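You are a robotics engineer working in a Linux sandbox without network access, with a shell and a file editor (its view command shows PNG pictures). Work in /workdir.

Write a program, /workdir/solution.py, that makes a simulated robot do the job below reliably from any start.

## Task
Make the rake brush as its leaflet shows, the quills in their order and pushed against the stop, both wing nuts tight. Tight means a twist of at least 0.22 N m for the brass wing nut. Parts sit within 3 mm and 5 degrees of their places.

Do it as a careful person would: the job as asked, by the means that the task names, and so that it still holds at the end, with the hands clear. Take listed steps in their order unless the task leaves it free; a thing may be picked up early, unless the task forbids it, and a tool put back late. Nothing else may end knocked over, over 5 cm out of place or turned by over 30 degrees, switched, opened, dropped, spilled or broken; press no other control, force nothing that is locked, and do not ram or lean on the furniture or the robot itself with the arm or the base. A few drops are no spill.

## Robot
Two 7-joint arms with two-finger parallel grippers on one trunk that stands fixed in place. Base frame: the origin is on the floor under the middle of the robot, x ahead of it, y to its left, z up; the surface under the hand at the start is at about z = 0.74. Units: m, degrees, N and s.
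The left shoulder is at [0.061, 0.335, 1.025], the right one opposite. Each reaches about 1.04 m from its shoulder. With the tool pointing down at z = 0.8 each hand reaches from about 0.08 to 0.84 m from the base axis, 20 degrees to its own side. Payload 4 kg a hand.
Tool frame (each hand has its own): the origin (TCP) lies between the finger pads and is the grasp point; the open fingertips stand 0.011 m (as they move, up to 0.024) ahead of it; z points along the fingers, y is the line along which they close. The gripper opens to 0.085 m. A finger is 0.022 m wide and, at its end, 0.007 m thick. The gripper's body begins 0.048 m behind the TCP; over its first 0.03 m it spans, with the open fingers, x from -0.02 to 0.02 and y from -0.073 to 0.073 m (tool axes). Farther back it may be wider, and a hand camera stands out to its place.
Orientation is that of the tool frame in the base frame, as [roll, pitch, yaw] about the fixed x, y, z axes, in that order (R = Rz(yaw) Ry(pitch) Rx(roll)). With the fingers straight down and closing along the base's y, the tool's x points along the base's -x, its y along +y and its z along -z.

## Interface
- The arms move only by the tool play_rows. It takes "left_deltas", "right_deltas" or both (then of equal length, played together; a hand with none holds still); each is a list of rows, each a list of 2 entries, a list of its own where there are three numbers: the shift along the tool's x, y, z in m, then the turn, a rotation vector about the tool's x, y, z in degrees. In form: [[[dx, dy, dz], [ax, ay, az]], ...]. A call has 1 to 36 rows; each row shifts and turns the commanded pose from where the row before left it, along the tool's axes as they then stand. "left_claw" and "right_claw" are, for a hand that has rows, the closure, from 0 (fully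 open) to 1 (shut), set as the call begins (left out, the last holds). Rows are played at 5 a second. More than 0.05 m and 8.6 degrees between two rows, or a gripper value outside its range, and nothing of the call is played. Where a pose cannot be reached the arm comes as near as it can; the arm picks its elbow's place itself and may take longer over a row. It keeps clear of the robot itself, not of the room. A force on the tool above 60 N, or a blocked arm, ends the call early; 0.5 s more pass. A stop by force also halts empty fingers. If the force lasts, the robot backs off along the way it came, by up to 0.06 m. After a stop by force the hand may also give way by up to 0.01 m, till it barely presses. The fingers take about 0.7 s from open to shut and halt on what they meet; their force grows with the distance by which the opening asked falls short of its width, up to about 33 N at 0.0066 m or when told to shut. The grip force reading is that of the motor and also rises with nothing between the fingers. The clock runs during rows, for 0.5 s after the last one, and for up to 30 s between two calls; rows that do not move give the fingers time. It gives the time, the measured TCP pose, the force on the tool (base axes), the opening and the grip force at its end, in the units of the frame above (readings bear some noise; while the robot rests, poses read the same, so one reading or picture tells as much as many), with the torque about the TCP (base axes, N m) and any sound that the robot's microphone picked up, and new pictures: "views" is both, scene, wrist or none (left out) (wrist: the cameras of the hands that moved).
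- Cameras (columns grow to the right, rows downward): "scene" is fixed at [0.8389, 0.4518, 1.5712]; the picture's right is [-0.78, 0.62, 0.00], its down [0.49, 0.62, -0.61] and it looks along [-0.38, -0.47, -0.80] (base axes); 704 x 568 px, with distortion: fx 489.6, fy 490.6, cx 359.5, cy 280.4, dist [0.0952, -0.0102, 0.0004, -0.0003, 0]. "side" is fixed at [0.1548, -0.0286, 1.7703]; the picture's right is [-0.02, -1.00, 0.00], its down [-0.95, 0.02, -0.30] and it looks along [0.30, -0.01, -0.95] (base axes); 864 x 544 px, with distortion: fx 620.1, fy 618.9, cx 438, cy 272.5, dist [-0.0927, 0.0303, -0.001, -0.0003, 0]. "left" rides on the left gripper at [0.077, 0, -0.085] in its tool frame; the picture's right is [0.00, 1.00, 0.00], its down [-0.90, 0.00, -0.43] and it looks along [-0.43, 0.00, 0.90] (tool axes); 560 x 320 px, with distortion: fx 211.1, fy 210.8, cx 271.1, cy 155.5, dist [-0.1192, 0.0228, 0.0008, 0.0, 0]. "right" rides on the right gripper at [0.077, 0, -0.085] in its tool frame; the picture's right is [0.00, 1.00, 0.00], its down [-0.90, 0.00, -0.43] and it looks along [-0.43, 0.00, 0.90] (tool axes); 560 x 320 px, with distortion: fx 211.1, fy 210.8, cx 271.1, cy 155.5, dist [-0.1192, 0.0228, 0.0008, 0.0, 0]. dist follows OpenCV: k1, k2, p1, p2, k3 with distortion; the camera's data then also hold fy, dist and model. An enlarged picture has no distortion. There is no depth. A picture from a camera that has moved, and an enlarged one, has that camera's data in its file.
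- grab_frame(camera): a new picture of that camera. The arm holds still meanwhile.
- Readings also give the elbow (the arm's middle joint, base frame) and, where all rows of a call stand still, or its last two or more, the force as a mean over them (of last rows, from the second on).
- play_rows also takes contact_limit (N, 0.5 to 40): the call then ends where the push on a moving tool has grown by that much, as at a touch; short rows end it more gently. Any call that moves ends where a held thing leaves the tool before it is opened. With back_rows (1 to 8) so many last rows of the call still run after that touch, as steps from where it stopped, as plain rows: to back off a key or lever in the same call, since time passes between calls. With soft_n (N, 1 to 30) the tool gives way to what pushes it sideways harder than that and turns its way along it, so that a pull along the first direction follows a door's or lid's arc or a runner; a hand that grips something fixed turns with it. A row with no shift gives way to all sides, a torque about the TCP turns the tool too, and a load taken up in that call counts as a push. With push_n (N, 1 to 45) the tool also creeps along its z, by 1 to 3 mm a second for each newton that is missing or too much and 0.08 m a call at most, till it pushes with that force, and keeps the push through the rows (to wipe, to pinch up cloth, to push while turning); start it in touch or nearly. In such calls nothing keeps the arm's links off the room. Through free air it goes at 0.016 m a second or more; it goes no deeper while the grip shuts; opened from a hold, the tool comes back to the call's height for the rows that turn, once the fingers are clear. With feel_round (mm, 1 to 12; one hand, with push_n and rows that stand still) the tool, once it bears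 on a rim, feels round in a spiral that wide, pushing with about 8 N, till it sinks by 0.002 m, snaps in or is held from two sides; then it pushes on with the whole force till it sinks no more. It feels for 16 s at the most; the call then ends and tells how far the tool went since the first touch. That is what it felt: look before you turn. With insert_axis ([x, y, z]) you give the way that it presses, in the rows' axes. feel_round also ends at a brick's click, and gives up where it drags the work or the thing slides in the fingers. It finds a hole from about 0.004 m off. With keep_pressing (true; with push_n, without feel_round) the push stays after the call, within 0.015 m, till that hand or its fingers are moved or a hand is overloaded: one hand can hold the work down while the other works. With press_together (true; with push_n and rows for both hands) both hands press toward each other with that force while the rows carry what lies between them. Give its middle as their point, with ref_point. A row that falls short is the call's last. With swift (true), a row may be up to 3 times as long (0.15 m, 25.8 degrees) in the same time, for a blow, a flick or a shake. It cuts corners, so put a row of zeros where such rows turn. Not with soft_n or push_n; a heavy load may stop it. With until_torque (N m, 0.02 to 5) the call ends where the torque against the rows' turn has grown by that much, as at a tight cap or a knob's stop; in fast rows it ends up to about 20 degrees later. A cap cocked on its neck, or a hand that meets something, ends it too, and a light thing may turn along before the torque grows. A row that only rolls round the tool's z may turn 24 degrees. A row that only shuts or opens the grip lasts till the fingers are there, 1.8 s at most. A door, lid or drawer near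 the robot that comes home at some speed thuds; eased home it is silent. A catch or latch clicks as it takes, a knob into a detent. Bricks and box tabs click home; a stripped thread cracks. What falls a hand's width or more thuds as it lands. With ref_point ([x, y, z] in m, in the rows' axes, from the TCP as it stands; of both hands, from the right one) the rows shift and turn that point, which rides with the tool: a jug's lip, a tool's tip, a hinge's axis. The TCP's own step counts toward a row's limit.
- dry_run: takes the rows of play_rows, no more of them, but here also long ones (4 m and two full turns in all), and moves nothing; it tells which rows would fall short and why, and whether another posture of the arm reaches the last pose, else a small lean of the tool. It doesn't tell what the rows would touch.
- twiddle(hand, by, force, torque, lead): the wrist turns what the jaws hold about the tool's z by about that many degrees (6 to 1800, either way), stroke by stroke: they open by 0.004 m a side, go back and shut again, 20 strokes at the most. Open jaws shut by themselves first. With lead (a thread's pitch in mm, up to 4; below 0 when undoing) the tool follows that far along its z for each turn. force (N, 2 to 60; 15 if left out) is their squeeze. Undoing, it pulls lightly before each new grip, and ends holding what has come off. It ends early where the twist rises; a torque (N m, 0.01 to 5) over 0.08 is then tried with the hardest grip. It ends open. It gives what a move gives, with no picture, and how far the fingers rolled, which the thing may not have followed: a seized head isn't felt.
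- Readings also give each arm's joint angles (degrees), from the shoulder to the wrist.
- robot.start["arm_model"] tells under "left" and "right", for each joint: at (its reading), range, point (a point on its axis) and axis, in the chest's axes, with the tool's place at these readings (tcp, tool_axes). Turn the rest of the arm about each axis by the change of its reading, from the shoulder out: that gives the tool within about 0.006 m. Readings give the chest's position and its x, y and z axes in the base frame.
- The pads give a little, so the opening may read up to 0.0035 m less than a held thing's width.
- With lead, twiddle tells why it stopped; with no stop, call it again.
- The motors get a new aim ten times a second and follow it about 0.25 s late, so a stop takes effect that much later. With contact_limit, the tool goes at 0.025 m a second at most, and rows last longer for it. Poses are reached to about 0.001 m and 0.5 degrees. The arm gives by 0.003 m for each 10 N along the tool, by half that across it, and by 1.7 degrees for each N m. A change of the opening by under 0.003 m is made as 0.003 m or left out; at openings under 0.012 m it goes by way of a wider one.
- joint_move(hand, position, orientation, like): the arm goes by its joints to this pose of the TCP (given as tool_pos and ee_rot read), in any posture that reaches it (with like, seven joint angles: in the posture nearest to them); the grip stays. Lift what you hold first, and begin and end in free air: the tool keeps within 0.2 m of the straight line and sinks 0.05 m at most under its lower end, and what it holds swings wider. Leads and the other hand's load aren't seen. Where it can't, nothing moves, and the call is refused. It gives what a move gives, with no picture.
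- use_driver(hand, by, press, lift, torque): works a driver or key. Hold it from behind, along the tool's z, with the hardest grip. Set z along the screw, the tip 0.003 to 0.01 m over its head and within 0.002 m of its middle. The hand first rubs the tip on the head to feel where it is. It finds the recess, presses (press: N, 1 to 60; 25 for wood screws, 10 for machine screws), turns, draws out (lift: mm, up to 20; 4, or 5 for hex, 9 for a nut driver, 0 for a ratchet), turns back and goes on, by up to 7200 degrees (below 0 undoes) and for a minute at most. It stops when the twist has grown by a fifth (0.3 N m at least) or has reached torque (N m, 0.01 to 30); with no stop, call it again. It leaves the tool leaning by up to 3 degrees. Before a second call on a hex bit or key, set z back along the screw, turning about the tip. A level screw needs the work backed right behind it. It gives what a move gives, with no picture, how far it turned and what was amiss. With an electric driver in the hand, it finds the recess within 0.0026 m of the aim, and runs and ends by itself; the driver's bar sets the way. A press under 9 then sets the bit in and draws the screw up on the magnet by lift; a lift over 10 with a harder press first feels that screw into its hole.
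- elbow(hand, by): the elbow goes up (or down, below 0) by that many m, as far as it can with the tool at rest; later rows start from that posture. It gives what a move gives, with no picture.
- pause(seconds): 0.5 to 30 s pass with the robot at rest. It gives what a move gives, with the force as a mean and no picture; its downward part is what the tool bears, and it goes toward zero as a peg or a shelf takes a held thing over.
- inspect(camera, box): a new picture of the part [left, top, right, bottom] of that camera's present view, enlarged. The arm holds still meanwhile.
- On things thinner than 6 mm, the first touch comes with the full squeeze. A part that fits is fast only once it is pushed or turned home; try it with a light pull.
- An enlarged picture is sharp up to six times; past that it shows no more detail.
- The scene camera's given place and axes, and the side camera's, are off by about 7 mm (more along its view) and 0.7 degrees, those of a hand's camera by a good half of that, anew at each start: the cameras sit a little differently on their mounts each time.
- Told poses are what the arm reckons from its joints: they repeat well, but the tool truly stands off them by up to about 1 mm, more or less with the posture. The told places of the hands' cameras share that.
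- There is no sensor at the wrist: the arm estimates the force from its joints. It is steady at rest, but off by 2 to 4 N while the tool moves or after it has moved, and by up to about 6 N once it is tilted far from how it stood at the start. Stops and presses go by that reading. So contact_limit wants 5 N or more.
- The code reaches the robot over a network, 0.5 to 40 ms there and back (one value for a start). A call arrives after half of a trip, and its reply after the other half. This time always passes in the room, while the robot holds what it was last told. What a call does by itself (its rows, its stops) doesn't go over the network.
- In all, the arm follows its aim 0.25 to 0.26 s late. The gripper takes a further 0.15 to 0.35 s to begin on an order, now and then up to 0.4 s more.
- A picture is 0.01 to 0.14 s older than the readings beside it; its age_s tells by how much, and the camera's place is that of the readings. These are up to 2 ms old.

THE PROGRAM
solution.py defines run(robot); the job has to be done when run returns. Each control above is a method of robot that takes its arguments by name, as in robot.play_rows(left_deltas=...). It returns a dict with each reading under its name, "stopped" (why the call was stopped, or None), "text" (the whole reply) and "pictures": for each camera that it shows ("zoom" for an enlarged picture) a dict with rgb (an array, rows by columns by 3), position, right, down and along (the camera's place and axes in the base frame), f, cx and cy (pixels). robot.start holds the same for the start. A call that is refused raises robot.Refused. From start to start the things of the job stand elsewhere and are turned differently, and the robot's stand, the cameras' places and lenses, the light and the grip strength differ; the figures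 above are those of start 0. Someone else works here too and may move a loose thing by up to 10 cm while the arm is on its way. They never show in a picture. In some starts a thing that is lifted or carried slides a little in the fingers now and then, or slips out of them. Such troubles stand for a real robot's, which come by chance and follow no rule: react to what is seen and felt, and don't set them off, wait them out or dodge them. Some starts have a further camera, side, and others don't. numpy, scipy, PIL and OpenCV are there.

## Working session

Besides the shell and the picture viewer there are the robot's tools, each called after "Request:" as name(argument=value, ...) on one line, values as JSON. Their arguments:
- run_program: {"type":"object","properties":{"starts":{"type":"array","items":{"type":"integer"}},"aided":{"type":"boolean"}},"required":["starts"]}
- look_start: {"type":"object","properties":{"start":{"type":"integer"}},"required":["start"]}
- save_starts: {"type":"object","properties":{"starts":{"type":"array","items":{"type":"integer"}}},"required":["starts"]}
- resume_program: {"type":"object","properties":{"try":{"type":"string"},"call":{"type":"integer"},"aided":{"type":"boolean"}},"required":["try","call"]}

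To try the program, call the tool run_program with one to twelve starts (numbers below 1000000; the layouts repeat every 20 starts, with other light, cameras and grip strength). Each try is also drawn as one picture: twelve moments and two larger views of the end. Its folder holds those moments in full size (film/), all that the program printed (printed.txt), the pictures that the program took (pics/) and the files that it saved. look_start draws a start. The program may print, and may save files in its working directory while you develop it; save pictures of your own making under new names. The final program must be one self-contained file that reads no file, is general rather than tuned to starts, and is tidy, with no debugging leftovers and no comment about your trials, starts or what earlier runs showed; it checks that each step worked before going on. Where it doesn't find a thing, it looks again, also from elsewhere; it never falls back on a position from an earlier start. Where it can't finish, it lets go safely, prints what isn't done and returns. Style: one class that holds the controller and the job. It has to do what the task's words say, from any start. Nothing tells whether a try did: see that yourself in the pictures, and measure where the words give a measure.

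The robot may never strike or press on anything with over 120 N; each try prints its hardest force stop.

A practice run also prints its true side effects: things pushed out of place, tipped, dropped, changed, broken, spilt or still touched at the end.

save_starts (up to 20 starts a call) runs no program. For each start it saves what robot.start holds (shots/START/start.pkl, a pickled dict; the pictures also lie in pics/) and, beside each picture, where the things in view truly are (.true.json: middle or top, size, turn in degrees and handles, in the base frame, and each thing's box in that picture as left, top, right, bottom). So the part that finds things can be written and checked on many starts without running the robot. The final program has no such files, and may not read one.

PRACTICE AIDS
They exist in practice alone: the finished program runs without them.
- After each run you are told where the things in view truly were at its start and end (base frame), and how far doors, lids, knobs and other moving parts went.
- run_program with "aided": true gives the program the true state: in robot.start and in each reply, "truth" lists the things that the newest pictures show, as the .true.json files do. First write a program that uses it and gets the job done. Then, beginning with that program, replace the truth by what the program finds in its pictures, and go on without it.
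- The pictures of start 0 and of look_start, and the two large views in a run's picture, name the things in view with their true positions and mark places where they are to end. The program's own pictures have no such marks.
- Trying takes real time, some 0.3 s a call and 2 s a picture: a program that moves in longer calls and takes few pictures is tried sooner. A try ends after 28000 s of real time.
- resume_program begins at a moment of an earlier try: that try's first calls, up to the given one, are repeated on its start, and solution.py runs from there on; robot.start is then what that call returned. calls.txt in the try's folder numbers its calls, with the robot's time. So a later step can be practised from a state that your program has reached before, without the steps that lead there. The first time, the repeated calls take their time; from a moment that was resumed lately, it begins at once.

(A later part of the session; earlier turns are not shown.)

View /workdir/v/a.png

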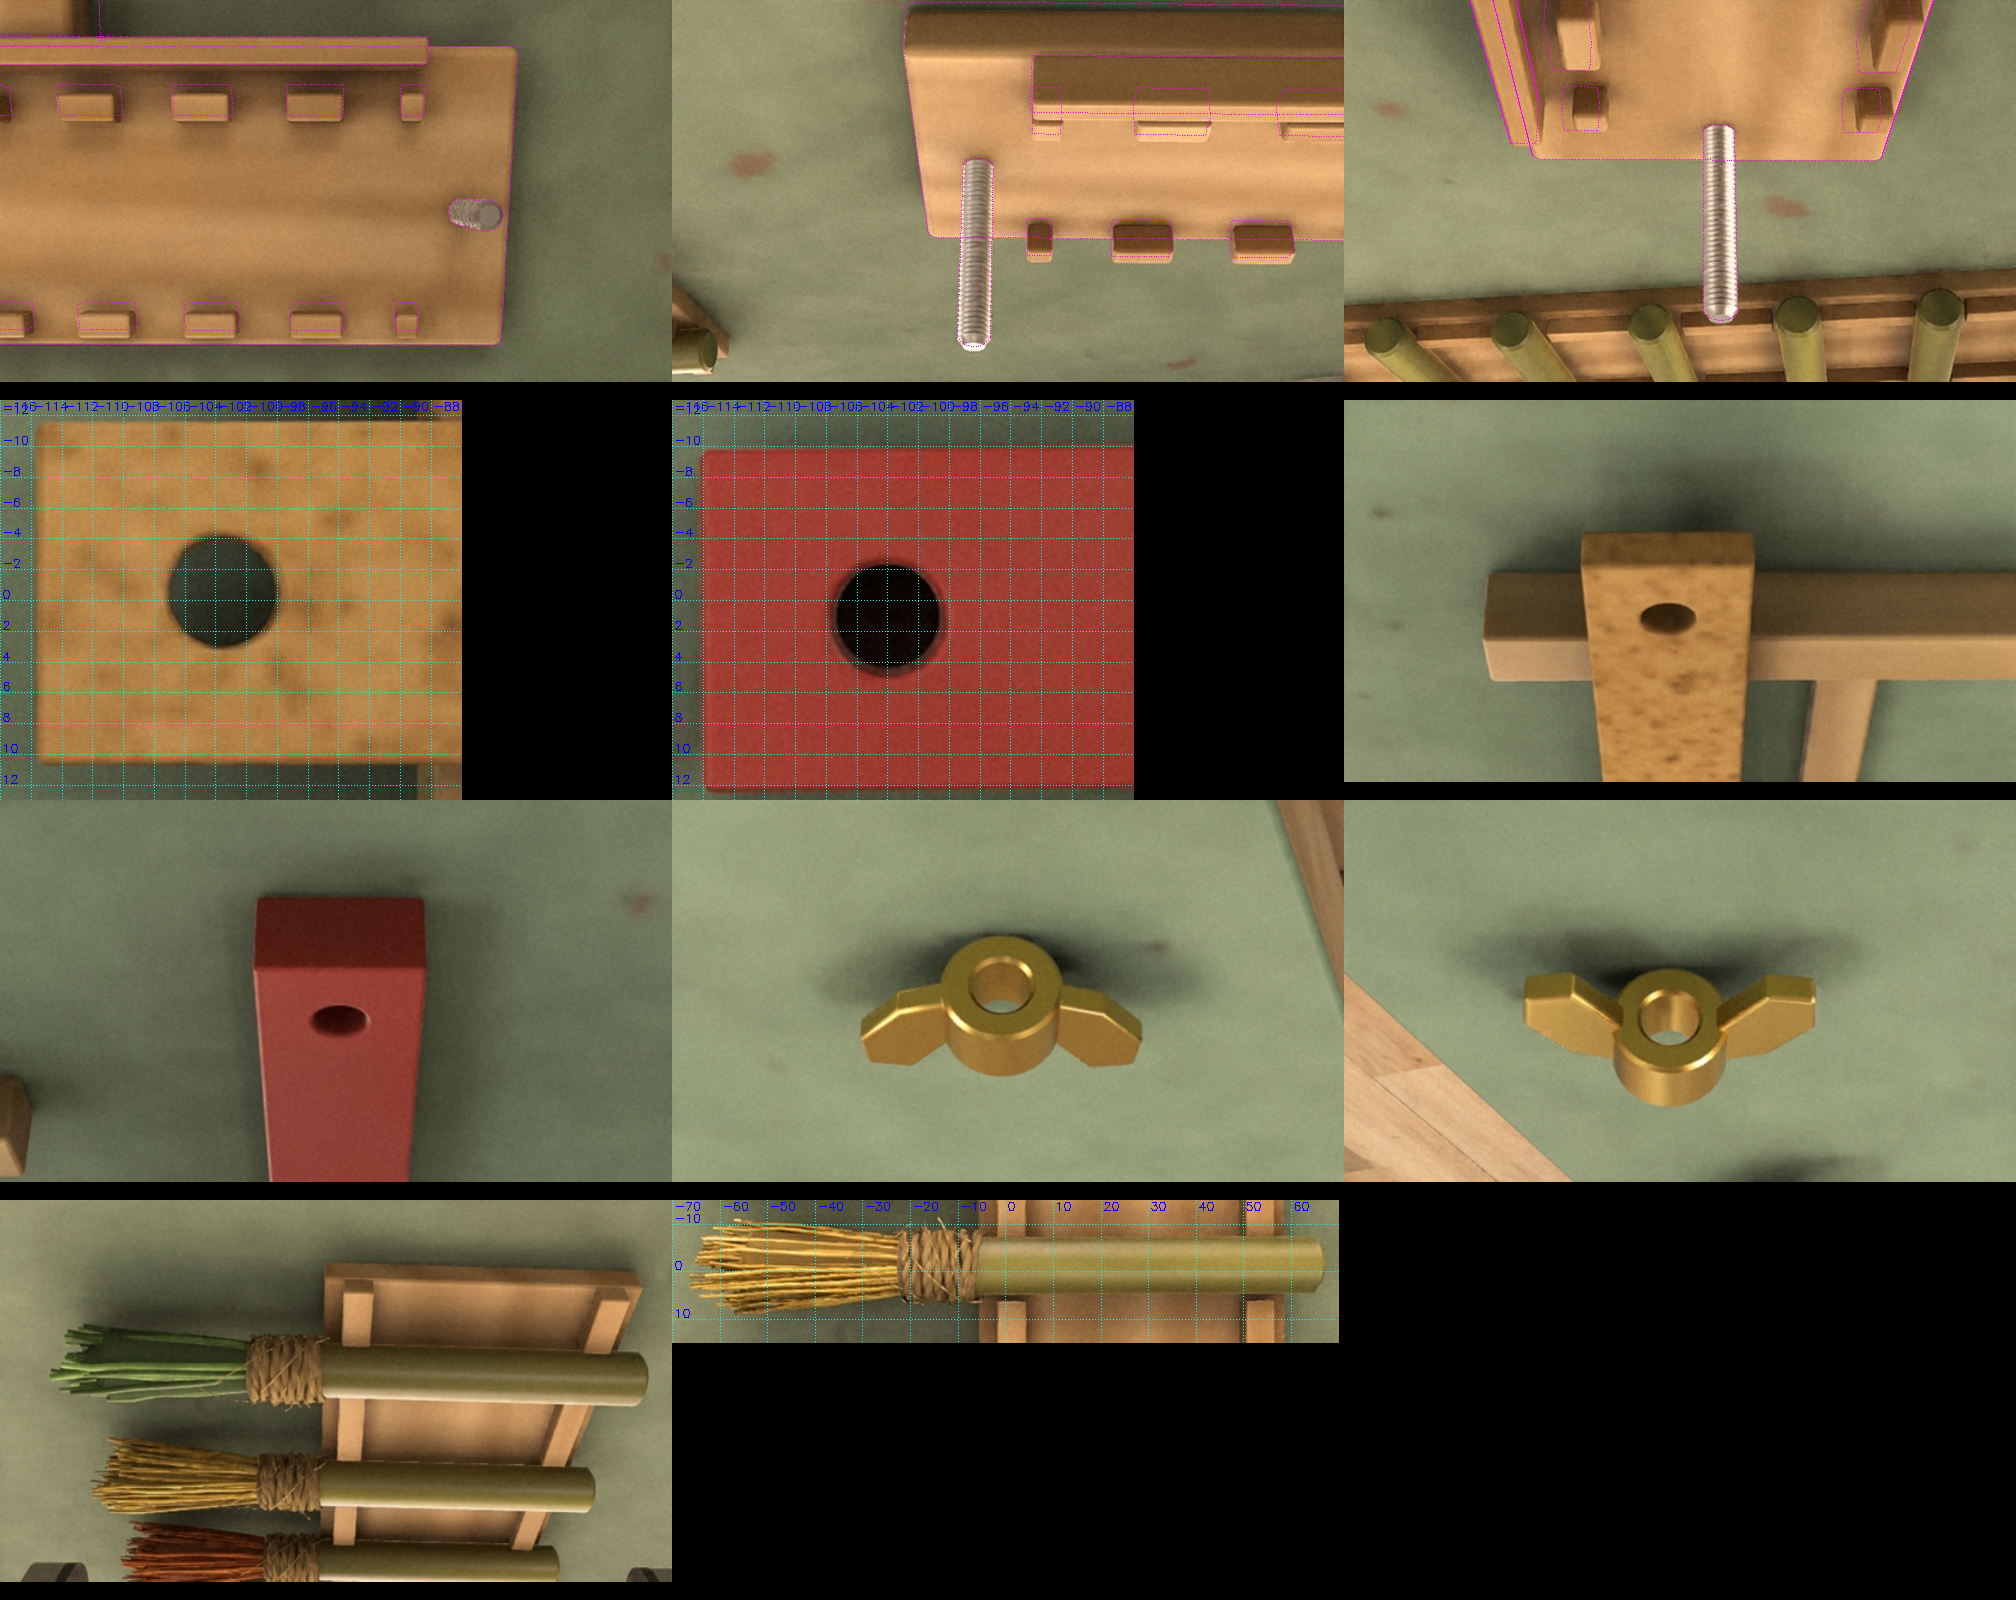

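```bash
cd /workdir && ls && cat dev/core.py && cat dev/vis.py
```

```text
dev
fit0.py
lib0.py
mont.py
ortho0.py
pics
runs
shots
solution.py
start0
truth_tab.py
truth_tab2.py
v
z0.npy
import itertools
from types import SimpleNamespace

import cv2
import numpy as np
from scipy.optimize import least_squares
from scipy.spatial.transform import Rotation

MM = 0.001
TABLE = 0.74
UP = np.array([0.0, 0.0, 1.0])
SIDE = {"left": 1, "right": -1}
JAW = 0.085
STILL = [[0, 0, 0], [0, 0, 0]]


def wrap(angle, period=360.0):
    return (angle + period / 2) % period - period / 2


def frame(origin=(0, 0, 0), yaw=0.0, pitch=0.0):
    pose = np.eye(4)
    pose[:3, :3] = Rotation.from_euler("ZY", [yaw, pitch], degrees=True).as_matrix()
    pose[:3, 3] = origin
    return pose


def nudge(step):
    pose = np.eye(4)
    pose[:3, :3] = Rotation.from_rotvec(step[3:6], degrees=True).as_matrix()
    pose[:3, 3] = step[:3]
    return pose


def gap(start, end):
    change = np.linalg.inv(start) @ end
    return np.r_[change[:3, 3], Rotation.from_matrix(change[:3, :3]).as_rotvec(degrees=True)]


def carry(pose, points):
    return np.asarray(points, float) @ pose[:3, :3].T + pose[:3, 3]


def yaw_of(pose):
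    return np.degrees(np.arctan2(-pose[0, 1], pose[1, 1]))


def hand_pose(tcp, yaw, lean=0.0):
    return frame(tcp, yaw, lean) @ np.diag([-1.0, 1.0, -1.0, 1.0])


def lean_of(tool):
    return np.degrees(np.arcsin(tool[2, 0]))


def raised(pose, height):
    return frame(height * UP) @ pose


def tip_reach(opening):
    return MM * np.interp(opening / MM, [17, 26, 34, 43, 51, 68, 85], [24.2, 23.8, 23.2, 22.0, 20.8, 16.9, 11.3])


def project(view, points):
    local = (np.asarray(points) - view.pose[:3, 3]) @ view.pose[:3, :3]
    return view.f * local[..., :2] / np.maximum(local[..., 2:], 1e-3) + view.centre


def camera_pose(picture):
    pose = np.eye(4)
    axes = np.stack([picture["right"], picture["down"], picture["along"]], 1)
    pose[:3, :3] = Rotation.from_matrix(axes).as_matrix()
    pose[:3, 3] = picture["position"]
    return pose


class Core:
    def __init__(self, robot):
        self.robot = robot
        self.readings = robot.start
        self.z_error = {hand: 0.0 for hand in SIDE}
        self.aim = {hand: self.tool(hand) for hand in SIDE}
        self.lens = {hand: robot.start["pictures"][hand] for hand in SIDE}
        self.mount = {hand: np.linalg.inv(self.tool(hand)) @ camera_pose(self.lens[hand]) for hand in SIDE}
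        self.mount_error = {hand: np.eye(4) for hand in SIDE}

    def tool(self, hand):
        pose = np.eye(4)
        pose[:3, :3] = Rotation.from_euler("xyz", self.readings[hand + "_ee_rot"], degrees=True).as_matrix()
        pose[:3, 3] = self.readings[hand + "_tool_pos"] - self.z_error[hand] * UP
        return pose

    def opening(self, hand):
        return self.readings[hand + "_opening"]

    def wrist_angle(self, hand, tcp, turn):
        shoulder = np.array([0.061, 0.335 * SIDE[hand]])
        bearings = [np.degrees(np.arctan2(*(p[:2] - shoulder)[::-1])) for p in (self.tool(hand)[:3, 3], tcp)]
        return self.readings[hand + "_joint angles"][6] - SIDE[hand] * (turn - bearings[1] + bearings[0])

    def turn_to(self, hand, goal):
        short = wrap(yaw_of(goal) - yaw_of(self.aim[hand]))
        def cost(turn):
            return abs(turn) + 10 * max(0, abs(self.wrist_angle(hand, goal[:3, 3], turn)) - 150)
        return min((short, short - 360, short + 360), key=cost)

    def rows(self, hand, goals, step):
        rows, last, yaw = [], self.aim[hand], yaw_of(self.aim[hand])
        for goal in goals:
            start = np.r_[last[:3, 3], yaw, lean_of(last)]
            yaw = yaw_of(self.aim[hand]) + self.turn_to(hand, goal) if abs(wrap(yaw_of(goal) - yaw)) > 20 else yaw + wrap(yaw_of(goal) - yaw)
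            way = np.r_[goal[:3, 3], yaw, lean_of(goal)] - start
            count = int(np.ceil(max(np.linalg.norm(way[:3]) / step, np.linalg.norm(way[3:]) / 8, 1e-6)))
            for i in range(1, count + 1):
                at = start + way * i / count
                pose = hand_pose(at[:3], *at[3:])
                row = gap(last, pose)
                rows.append([row[:3].tolist(), row[3:].tolist()])
                last = pose
        return rows

    def play(self, hand, rows, opening=None, **options):
        if opening is not None:
            options[hand + "_claw"] = float(np.clip(1 - opening / JAW, 0, 1))
        for first in range(0, len(rows), 36):
            self.readings = self.robot.play_rows(**{hand + "_deltas": rows[first:first + 36]}, **options)
            for shift, turn in rows[first:first + 36]:
                self.aim[hand] = self.aim[hand] @ nudge(np.r_[shift, turn])
            miss = gap(self.aim[hand], self.tool(hand))
            astray = np.linalg.norm(miss[:3]) > 1.5 * MM or np.linalg.norm(miss[3:]) > 0.5
            stopped = self.readings["stopped"]
            self.aim[hand] = self.aim[hand] @ nudge(miss * (1.0 if stopped or astray else 0.3))
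            if stopped:
                return stopped
        return None

    def move(self, hand, *goals, step=0.04, **options):
        return self.play(hand, self.rows(hand, goals, step) + [STILL], **options)

    def look(self, hand, point=None, width=None):
        lens = self.lens[hand]
        height, breadth = lens["rgb"].shape[:2]
        tool = self.tool(hand)
        camera = tool @ self.mount[hand] @ self.mount_error[hand]
        local = carry(np.linalg.inv(camera), point)
        middle = cv2.projectPoints(local[None], np.zeros(3), np.zeros(3), np.array([[lens["f"], 0, lens["cx"]], [0, lens["f"], lens["cy"]], [0, 0, 1]]), np.array(lens["dist"]))[0].ravel()
        size = np.array([breadth, height])
        half = size / 2 * np.clip(lens["f"] * width / local[2] / breadth, 1 / 6, 1)
        middle = np.clip(middle, half, size - half)
        box = [int(round(edge)) for edge in (*(middle - half), *(middle + half))]
        picture = self.robot.inspect(camera=hand, box=box)["pictures"]["zoom"]
        told = raised(camera_pose(picture), -self.z_error[hand])
        return SimpleNamespace(hand=hand, rgb=picture["rgb"], told=told, pose=told @ self.mount_error[hand], f=picture["f"],
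                               centre=np.array([picture["cx"], picture["cy"]]), tool=tool, opening=self.opening(hand))

    def over(self, hand, point, height, yaw, lean=10.0):
        "tool pose that puts the camera straight above point"
        pose = hand_pose((0, 0, 0), yaw, lean)
        return hand_pose(np.asarray(point) + height * UP - (pose @ self.mount[hand])[:3, 3], yaw, lean)


def block(xs, ys, zs):
    return MM * np.array(list(itertools.product(xs, ys, zs)), float)


def rod(axis, radius, ends, at=(0, 0)):
    angles = np.linspace(0, 2 * np.pi, 24, endpoint=False)
    ring = at + radius * np.c_[np.cos(angles), np.sin(angles)]
    return MM * np.vstack([np.insert(ring, axis, end, axis=1) for end in ends])


def finger_solids(opening):
    half, tip = opening / 2 / MM, tip_reach(opening) / MM
    solids = [block((-22, 22), (-45, 45), (-80, -46))]
    for side in (-1, 1):
        solids.append(block((-12, 12), (side * (half - 0.7), side * (half + 14)), (tip - 40, tip + 1)))
        solids.append(np.vstack([block((-16, 16), (side * (half - 1), side * (half + 27)), (tip - 55, tip - 37)),
                                 block((-21, 21), (side * 5, side * 72), (-70,))]))
    return solids


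def cover(view, solids, grow=0):
    mask = np.zeros(view.rgb.shape[:2], np.uint8)
    for solid in solids:
        hull = cv2.convexHull(np.round(16 * project(view, solid).clip(-1e4, 1e4)).astype(np.int32))
        cv2.fillConvexPoly(mask, hull, 1, shift=4)
    return cv2.dilate(mask, np.ones((2 * grow + 1, 2 * grow + 1), np.uint8))


def sample(image, pixels):
    pixels = pixels.astype(np.float32)
    return cv2.remap(image, pixels[..., 0], pixels[..., 1], cv2.INTER_LINEAR, borderMode=cv2.BORDER_CONSTANT, borderValue=0)


def outline(view, solids, pose, count):
    """Points on the part's silhouette (part frame) and the outward normals there (picture)."""
    points, normals, owners = [], [], []
    hulls = []
    for solid in solids:
        pixels = project(view, carry(pose, solid))
        order = cv2.convexHull(pixels.astype(np.float32), returnPoints=False).ravel()
        sides = np.roll(pixels[order], -1, 0) - pixels[order]
        lengths = np.maximum(np.linalg.norm(sides, axis=1), 1e-9)
        outward = sides[:, ::-1] * [1, -1] / lengths[:, None]
        hulls.append((pixels[order], outward))
        run = np.r_[0, np.cumsum(lengths)]
        at = np.arange(count / 2, run[-1], count)
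        k = np.searchsorted(run, at) - 1
        share = ((at - run[k]) / lengths[k])[:, None]
        points.append(solid[order[k]] * (1 - share) + solid[np.roll(order, -1)[k]] * share)
        normals.append(outward[k])
        owners.append(np.full(len(k), len(owners)))
    points, normals, owners = np.vstack(points), np.vstack(normals), np.concatenate(owners)
    pixels = project(view, carry(pose, points))
    keep = np.ones(len(points), bool)
    for i, (corners, outward) in enumerate(hulls):
        depth = ((pixels[:, None] + 2 * normals[:, None] - corners) * outward).sum(2).max(1)
        keep &= (owners == i) | (depth > 0.5)
    return points[keep], normals[keep], owners[keep]


def find_edges(view, part, pose, reach, hidden):
    """Where the picture shows the part's outline, within reach (m) of where pose puts it."""
    points, normals, owners = outline(view, part.solids + part.trim, pose, 4.0)
    points, normals = points[owners < len(part.solids)], normals[owners < len(part.solids)]
    pixels = project(view, carry(pose, points))
    scale = view.f / np.linalg.norm(pose[:3, 3] - view.pose[:3, 3])
    span = max(int(reach * scale), 2)
    offsets = np.arange(-span - 3, span + 4)
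    lines = pixels[:, None] + offsets[:, None] * normals[:, None]
    clear = 1 - cover(view, [carry(view.tool, solid) for solid in finger_solids(view.opening)] + hidden, 1).astype(np.float32)
    if not len(points):
        return points, normals, pixels, 0
    clear = sample(clear, lines)
    shown = clear[:, span:span + 7].min(1) > 0.99
    profile = sample(part.score(view), lines)
    drop = cv2.filter2D(profile, -1, np.array([[1, 2, 2, 0, -2, -2, -1]]) / 5)
    drop *= cv2.erode(clear, np.ones((1, 7), np.uint8)) > 0.99
    best = 3 + (drop * (1 - 0.3 * (offsets / span) ** 2))[:, 3:-3].argmax(1)
    before, peak, after = (drop[np.arange(len(drop)), best + i] for i in (-1, 0, 1))
    found = shown & (peak > 0.3) & (peak >= np.maximum(before, after))
    shift = offsets[best] + 0.5 * (after - before) / np.maximum(2 * peak - before - after, 1e-6)
    return points[found], normals[found], (pixels + shift[:, None] * normals)[found], int(shown.sum())


def edge_errors(view, pose, edges):
    points, normals, pixels, _ = edges
    return ((project(view, carry(pose, points)) - pixels) * normals).sum(1)


def fit(views, part, guess, spread, hidden=(), reaches=(6, 3, 1.5, 1)):
    """The pose near guess whose outline matches the pictures, and the share of the outline that does."""
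    spread = np.array(spread) * [MM, MM, MM, 1, 1, 1]
    free = np.flatnonzero(spread)
    def posed(x):
        step = np.zeros(6)
        step[free] = x * spread[free]
        return guess @ nudge(step)
    x = np.zeros(len(free))
    for reach in reaches:
        edges = [find_edges(view, part, posed(x), reach * MM, list(hidden)) for view in views]
        def errors(x):
            pose = posed(x)
            return np.concatenate([edge_errors(view, pose, found) for view, found in zip(views, edges)] + [x])
        x = least_squares(errors, x, loss="cauchy" if reach < 4 else "soft_l1", f_scale=max(0.7, reach / 2), max_nfev=25).x
    pose = posed(x)
    matched = sum((np.abs(edge_errors(view, pose, found)) < 1.5).sum() for view, found in zip(views, edges))
    return pose, matched / max(sum(found[3] for found in edges), 40)


def fit_mount(views, part, guess):
    """How a hand's camera truly sits on its mount, from views of one part on the table."""
    spread = np.array([5 * MM, 5 * MM, 5 * MM, 1, 1, 1, 10 * MM, 10 * MM, 5])
    def apply(x):
        x = x * spread
        for view in views:
            view.pose = view.told @ nudge(x)
        return guess @ frame((x[6], x[7], 0), x[8])
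    x = np.zeros(9)
    for reach in (12, 8, 4, 2, 1.2, 1.2):
        pose = apply(x)
        edges = [find_edges(view, part, pose, reach * MM, []) for view in views]
        def errors(x):
            pose = apply(x)
            return np.concatenate([edge_errors(view, pose, found) for view, found in zip(views, edges)] + [x])
        x = least_squares(errors, x, loss="cauchy" if reach < 4 else "soft_l1", f_scale=max(0.7, reach / 2), max_nfev=25).x
    pose = apply(x)
    shares = [(np.abs(edge_errors(view, pose, found)) < 1.5).sum() / max(found[3], 40) for view, found in zip(views, edges)]
    return nudge(x * spread), pose, shares


def ramp(values, low, high):
    return np.clip((values - low) / (high - low), 0, 1)
```

```bash
cd /workdir && cat dev/tools.py dev/collect.py dev/m3.py truth_tab2.py mont.py; ls runs runs/006_start0 v
```

```text
import pickle,sys,glob,os,json
sys.path.insert(0,'/workdir')
from mont import mont
def load(f): return pickle.load(open(f,'rb'))
def bgr(v): return np.ascontiguousarray(v.rgb[...,::-1])
def draw(v,solids,pose,k=2,im=None,col=(255,0,255),each=False):
    im=cv2.resize(bgr(v),None,fx=k,fy=k,interpolation=cv2.INTER_CUBIC) if im is None else im
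    for s in ([[s] for s in solids] if each else [solids]):
        pts,n,o=outline(v,s,pose,2.0)
        for u in (project(v,carry(pose,pts))+.5)*k:
            if 0<=u[0]<im.shape[1] and 0<=u[1]<im.shape[0]: im[int(u[1]),int(u[0])]=col
    return im
def plane(v,pose,ur,vr,res,grid=None,axes=(0,1)):
    u=np.arange(*ur,res);w=np.arange(*vr,res)
    X=pose[:3,3]+MM*(u[None,:,None]*pose[:3,axes[0]]+w[:,None,None]*pose[:3,axes[1]])
    m=project(v,X).astype(np.float32); im=cv2.remap(bgr(v),m[...,0],m[...,1],cv2.INTER_CUBIC)
    if grid:
        for a in np.arange(np.ceil(ur[0]/grid),ur[1]/grid):
            x=int(round((a*grid-ur[0])/res)); im[::3,x:x+1]=(255,255,0); cv2.putText(im,'%g'%round(a*grid,1),(x+2,10),0,0.4,(255,0,0),1)
        for a in np.arange(np.ceil(vr[0]/grid),vr[1]/grid):
            y=int(round((a*grid-vr[0])/res)); im[y:y+1,::3]=(255,255,0); cv2.putText(im,'%g'%round(a*grid,1),(2,y-2),0,0.4,(255,0,0),1)
    return im
np.set_printoptions(suppress=True,linewidth=200,precision=4)

import pickle
def run(robot):
    c=Core(robot); T={}
    for t in robot.start['truth']: T.setdefault(t['name'],[]).append(t)
    def save(name,v):
        pickle.dump(v,open(name+'.pkl','wb'))
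    def go(h,*g,**k):
        s=c.move(h,*g,**k); m=gap(g[-1],c.tool(h))
        if s or np.abs(m[:3]).max()>0.0015 or np.abs(m[3:]).max()>0.5: print('MISS',h,s,np.round(m[:3]*1e3,1),np.round(m[3:],1),c.readings[h+'_joint angles'])
    def side(h,name,t,d,yaw,lean,w):
        P=hand_pose((0,0,0),yaw,lean); al=(P@c.mount[h])[:3,2]
        go(h,hand_pose(np.array(t)-al*d-(P@c.mount[h])[:3,3],yaw,lean)); save(name,c.look(h,t,w))
    park={h:hand_pose((0.30,0.48*SIDE[h],1.0),0) for h in SIDE}
    go('left',park['left'])
    t=T['rake brush paddle'][0]; P=frame([*t['centre'][:2],TABLE],-100.46)@frame((0,0.0625,0)); py=yaw_of(P)+90
    for h in('right','left'):
        mid=carry(P,(0,0,0.01))
        for i,(dy,H) in enumerate([(0,.2),(90,.26),(180,.2),(45,.3),(0,.15)]):
            go(h,c.over(h,mid,H,py+dy*SIDE[h])); save('cal_%s%d'%(h,i),c.look(h,mid,H*1.65))
        if h=='right':
            for n,q in(('A',(-0.075,0,0.015)),('B',(0,0,0.015)),('C',(0.075,0,0.015))):
                q=carry(P,q); go(h,c.over(h,q,0.19,py)); save('padtop'+n,c.look(h,q,0.15))
            q=carry(P,(0.1,0,0.048)); go(h,c.over(h,q,0.14,py)); save('studtop',c.look(h,q,0.05))
            side(h,'padside',carry(P,(0.09,-0.01,0.025)),0.2,py,-35,0.12)
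            side(h,'padend',carry(P,(0.1,0,0.025)),0.19,py-90,-35,0.12)
            q=carry(P,(0,-0.1,0.015)); go(h,c.over(h,q,0.2,py-90)); save('handle',c.look(h,q,0.18))
            q=np.array([0.434,-0.28,0.752]); go(h,c.over(h,q,0.16,0)); save('quill',c.look(h,q,0.15))
            side(h,'quillside',q+[-0.03,0,0],0.2,0,-35,0.15)
            go('right',park['right'])
    h='left'
    for n,k in(('cork','cork strip'),('bar','red clamp bar')):
        t=T[k][0]; Q=frame([*t['centre'][:2],t['foot_top_z'][1]],wrap(t['yaw'],180)); y=yaw_of(Q)+90
        go(h,c.over(h,Q[:3,3],0.2,y)); save(n+'top',c.look(h,Q[:3,3],0.3))
        q=carry(Q,(-0.1,0,0)); go(h,c.over(h,q,0.15,y)); save(n+'hole',c.look(h,q,0.05))
        side(h,n+'side',q,0.2,y-90,-30,0.08)
    q=np.array([0.345,0.052,0.747]); side(h,'nutbase',q,0.18,70,-35,0.05); side(h,'nuttop',q,0.18,250,-35,0.05)
for f in('core','vis','tools'): exec(open(f'/workdir/dev/{f}.py').read())
R='/workdir/runs/006_start0/'
def wood(v):
    g=v.rgb.astype(np.float32)+4; r=np.log(g[...,0]/g[...,1])
    return ramp(r-v.tr,0.06,0.32).astype(np.float32)
def steel(v):
    g=v.rgb.astype(np.float32)+4; b=np.log(g[...,2]/g[...,1])
    return ramp(b-v.tb,-0.05,0.2).astype(np.float32)
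names=['y0','y1','th','bev','railz','raily','hw0','hw1','hy1','hz','hy2','hw2','hy3','hw3','sx','sz']
d0=np.array([-39,31,12,.6,22,-39,11,15,-143,16,-159,10,-164,4,100,48.])
def model(d):
    y0,y1,th,bev,rz,ry,hw0,hw1,hy1,hz,hy2,hw2,hy3,hw3,sx,sz=d
    head=np.vstack([block((-112,112),(y0,y1),(bev,th-bev)),block((-112+bev,112-bev),(y0+bev,y1-bev),(0,th))])
    H=MM*np.array([(s*x,y,z) for s in(-1,1) for x,y in((hw0,-39),(hw1,hy1),(hw2,hy2),(hw3,hy3)) for z in(1,hz)])
    T=[block((max(x-6.3,-89.7),min(x+6.3,89.7)),(y-3,y+3),(th,th+6)) for x in range(-91,92,26) for y in(-25,25)]
    S=[np.vstack([rod(2,3,(th,sz-1),(x,0)),rod(2,2,(sz,),(x,0))]) for x in(-sx,sx)]
    return SimpleNamespace(solids=[head,block((-90,90),(ry,-33),(th,rz)),H],trim=T+S,score=wood),SimpleNamespace(solids=S,trim=[],score=steel)
if __name__=='__main__':
  E={};V=[]
  for h in SIDE:
    vs=[load(R+f'cal_{h}{i}.pkl') for i in range(5)]
    g=vs[3].rgb.astype(np.float32)+4; r=np.log(g[...,0]/g[...,1]); m=r<np.percentile(r,45); tr=np.median(r[m]); tb=np.median(np.log(g[...,2]/g[...,1])[m])
    ex=[load(R+n+'.pkl') for n in('padtopA','padtopB','padtopC','studtop','padside','padend','handle')] if h=='right' else []
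    for v in vs+ex: v.tr,v.tb=tr,tb
    e,p,sh=fit_mount(vs,model(d0)[0],frame((0.496,-0.022,TABLE),-100)@frame((0,0.0665,0))); E[h]=e
    x=gap(np.eye(4),e); print(h,x[:3]*1e3,x[3:],p[:3,3],yaw_of(p),np.round(sh,2))
    for v in vs+ex: v.pose=v.told@e; v.P=p; V.append(v)
  pickle.dump((E,[v.P for v in V]),open('cal0.pkl','wb'))
  d=d0.copy(); X=np.zeros((len(V),6)); sp=np.array([.001,.001,.001,.1,.1,.2])
  def bary(solids,pts):
    # express each outline point as a mix of two vertices
    A=np.vstack(solids); off=np.cumsum([0]+[len(s) for s in solids]); out=[]
    I=np.array([(i,j) for a,b in zip(off,off[1:]) for i in range(a,b) for j in range(i+1,b)]); a=A[I[:,0]];e=A[I[:,1]]-a; L=(e*e).sum(1)+1e-15
    for p in pts:
        s=(((p-a)*e).sum(1)/L).clip(0,1); k=np.linalg.norm(a+s[:,None]*e-p,axis=1).argmin(); out.append((*I[k],s[k]))
    return np.array(out).reshape(-1,3)
  for reach in(2.5,1.5,1,1):
    M=model(d); ed=[[find_edges(v,m,v.P@nudge(x*sp),reach*MM,[]) for m in M] for v,x in zip(V,X)]
    B=[[bary(m.solids,e[0]) for m,e in zip(M,es)] for es in ed]
    def res(z):
        M=[np.vstack(m.solids) for m in model(z[:len(d)])]; o=[(z[:len(d)]-d0)/3,z[len(d):]*3]
        for v,x,es,bs in zip(V,z[len(d):].reshape(-1,6),ed,B):
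            P=v.P@nudge(x*sp)
            for A,e,b in zip(M,es,bs):
                o.append(edge_errors(v,P,(A[b[:,0].astype(int)]*(1-b[:,2:])+A[b[:,1].astype(int)]*b[:,2:],*e[1:])))
        return np.concatenate(o)
    z=least_squares(res,np.r_[d,X.ravel()],loss='cauchy',f_scale=.7,max_nfev=15).x; d=z[:len(d)];X=z[len(d):].reshape(-1,6)
    print(dict(zip(names,d.round(2).tolist())))
  print((X*sp*[1e3,1e3,1e3,1,1,1]).round(2))
  o=[]
  for i in(10,14,15):
    M=model(d); o.append(draw(V[i],M[0].solids+M[0].trim,V[i].P@nudge(X[i]*sp),1.2,each=True))
  def L(n):
    v=load(R+n+'.pkl'); v.pose=v.told@E[v.hand]; return v
  o+=[plane(L('corkhole'),frame((0.481,0.167,.758),5),(-116,-86),(-13,13),.065,2),plane(L('barhole'),frame((0.612,0.309,.752),3),(-116,-86),(-13,13),.065,2)]
  o+=[cv2.resize(bgr(L(n)),None,fx=1.2,fy=1.2) for n in('corkside','barside','nutbase','nuttop','quillside')]
  o+=[plane(L('quill'),frame((0.434,-0.281,.752),88),(-70,70),(-15,15),.21,10)]
  mont('/workdir/v/a.png',o,3)
import json,glob,pickle,sys
for s in map(int,sys.argv[1:]):
    th={}
    for f in sorted(glob.glob(f'shots/{s}/pics/*.true.json')):
        for t in json.load(open(f))['things']:
            th[(t['name'],tuple(t['centre']))]=t
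    d=pickle.load(open(f'shots/{s}/start.pkl','rb'))
    print('==',s,'side' in d['pictures'],'order',''.join(k[0][0] for k in sorted((k for k in th if k[0].endswith(' quill')),key=lambda k:k[1][0])), d['pictures']['scene']['position'])
    o=[]
    for k in sorted(th):
        t=th[k]
        if t['name'].endswith('quill') or 'pan' in t['name']: continue
        o.append(f"{t['name'].split()[-2][:4]}{t['name'].split()[-1][:4]} {t['centre']} y{t['yaw']:.0f} t{t['tilt']}")
    print('   ',' | '.join(o))
import cv2,sys,numpy as np,os
def mont(out,files,cols=2,scale=1,label=True):
    ims=[cv2.imread(f) if isinstance(f,str) else f for f in files]
    ims=[cv2.resize(i,None,fx=scale,fy=scale,interpolation=cv2.INTER_CUBIC if scale>1 else cv2.INTER_AREA) for i in ims]
    H=max(i.shape[0] for i in ims);W=max(i.shape[1] for i in ims)
    rows=(len(ims)+cols-1)//cols
    M=np.zeros((rows*H,cols*W,3),np.uint8)
    for k,i in enumerate(ims):
        i=i.copy()
        if label and isinstance(files[k],str): cv2.putText(i,os.path.basename(files[k])[:-4],(4,16),0,0.55,(255,0,255),2)
        M[k//cols*H:k//cols*H+i.shape[0],k%cols*W:k%cols*W+i.shape[1]]=i
    cv2.imwrite(out,M)
if __name__=='__main__':
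    mont(sys.argv[1],sys.argv[4:],int(sys.argv[2]),float(sys.argv[3]))
runs:
002_start0
003_start0
004_start0
005_start0
006_start0

runs/006_start0:
barhole.pkl
barside.pkl
bartop.pkl
cal_left0.pkl
cal_left1.pkl
cal_left2.pkl
cal_left3.pkl
cal_left4.pkl
cal_right0.pkl
cal_right1.pkl
cal_right2.pkl
cal_right3.pkl
cal_right4.pkl
calls.txt
corkhole.pkl
corkside.pkl
corktop.pkl
film
film.png
handle.pkl
nutbase.pkl
nuttop.pkl
padend.pkl
padside.pkl
padtopA.pkl
padtopB.pkl
padtopC.pkl
pics
printed.txt
quill.pkl
quillside.pkl
solution.py
studtop.pkl

v:
a.png
b.png
c.png
scenes0.png
scenes12.png
scenes18.png
scenes6.png
```

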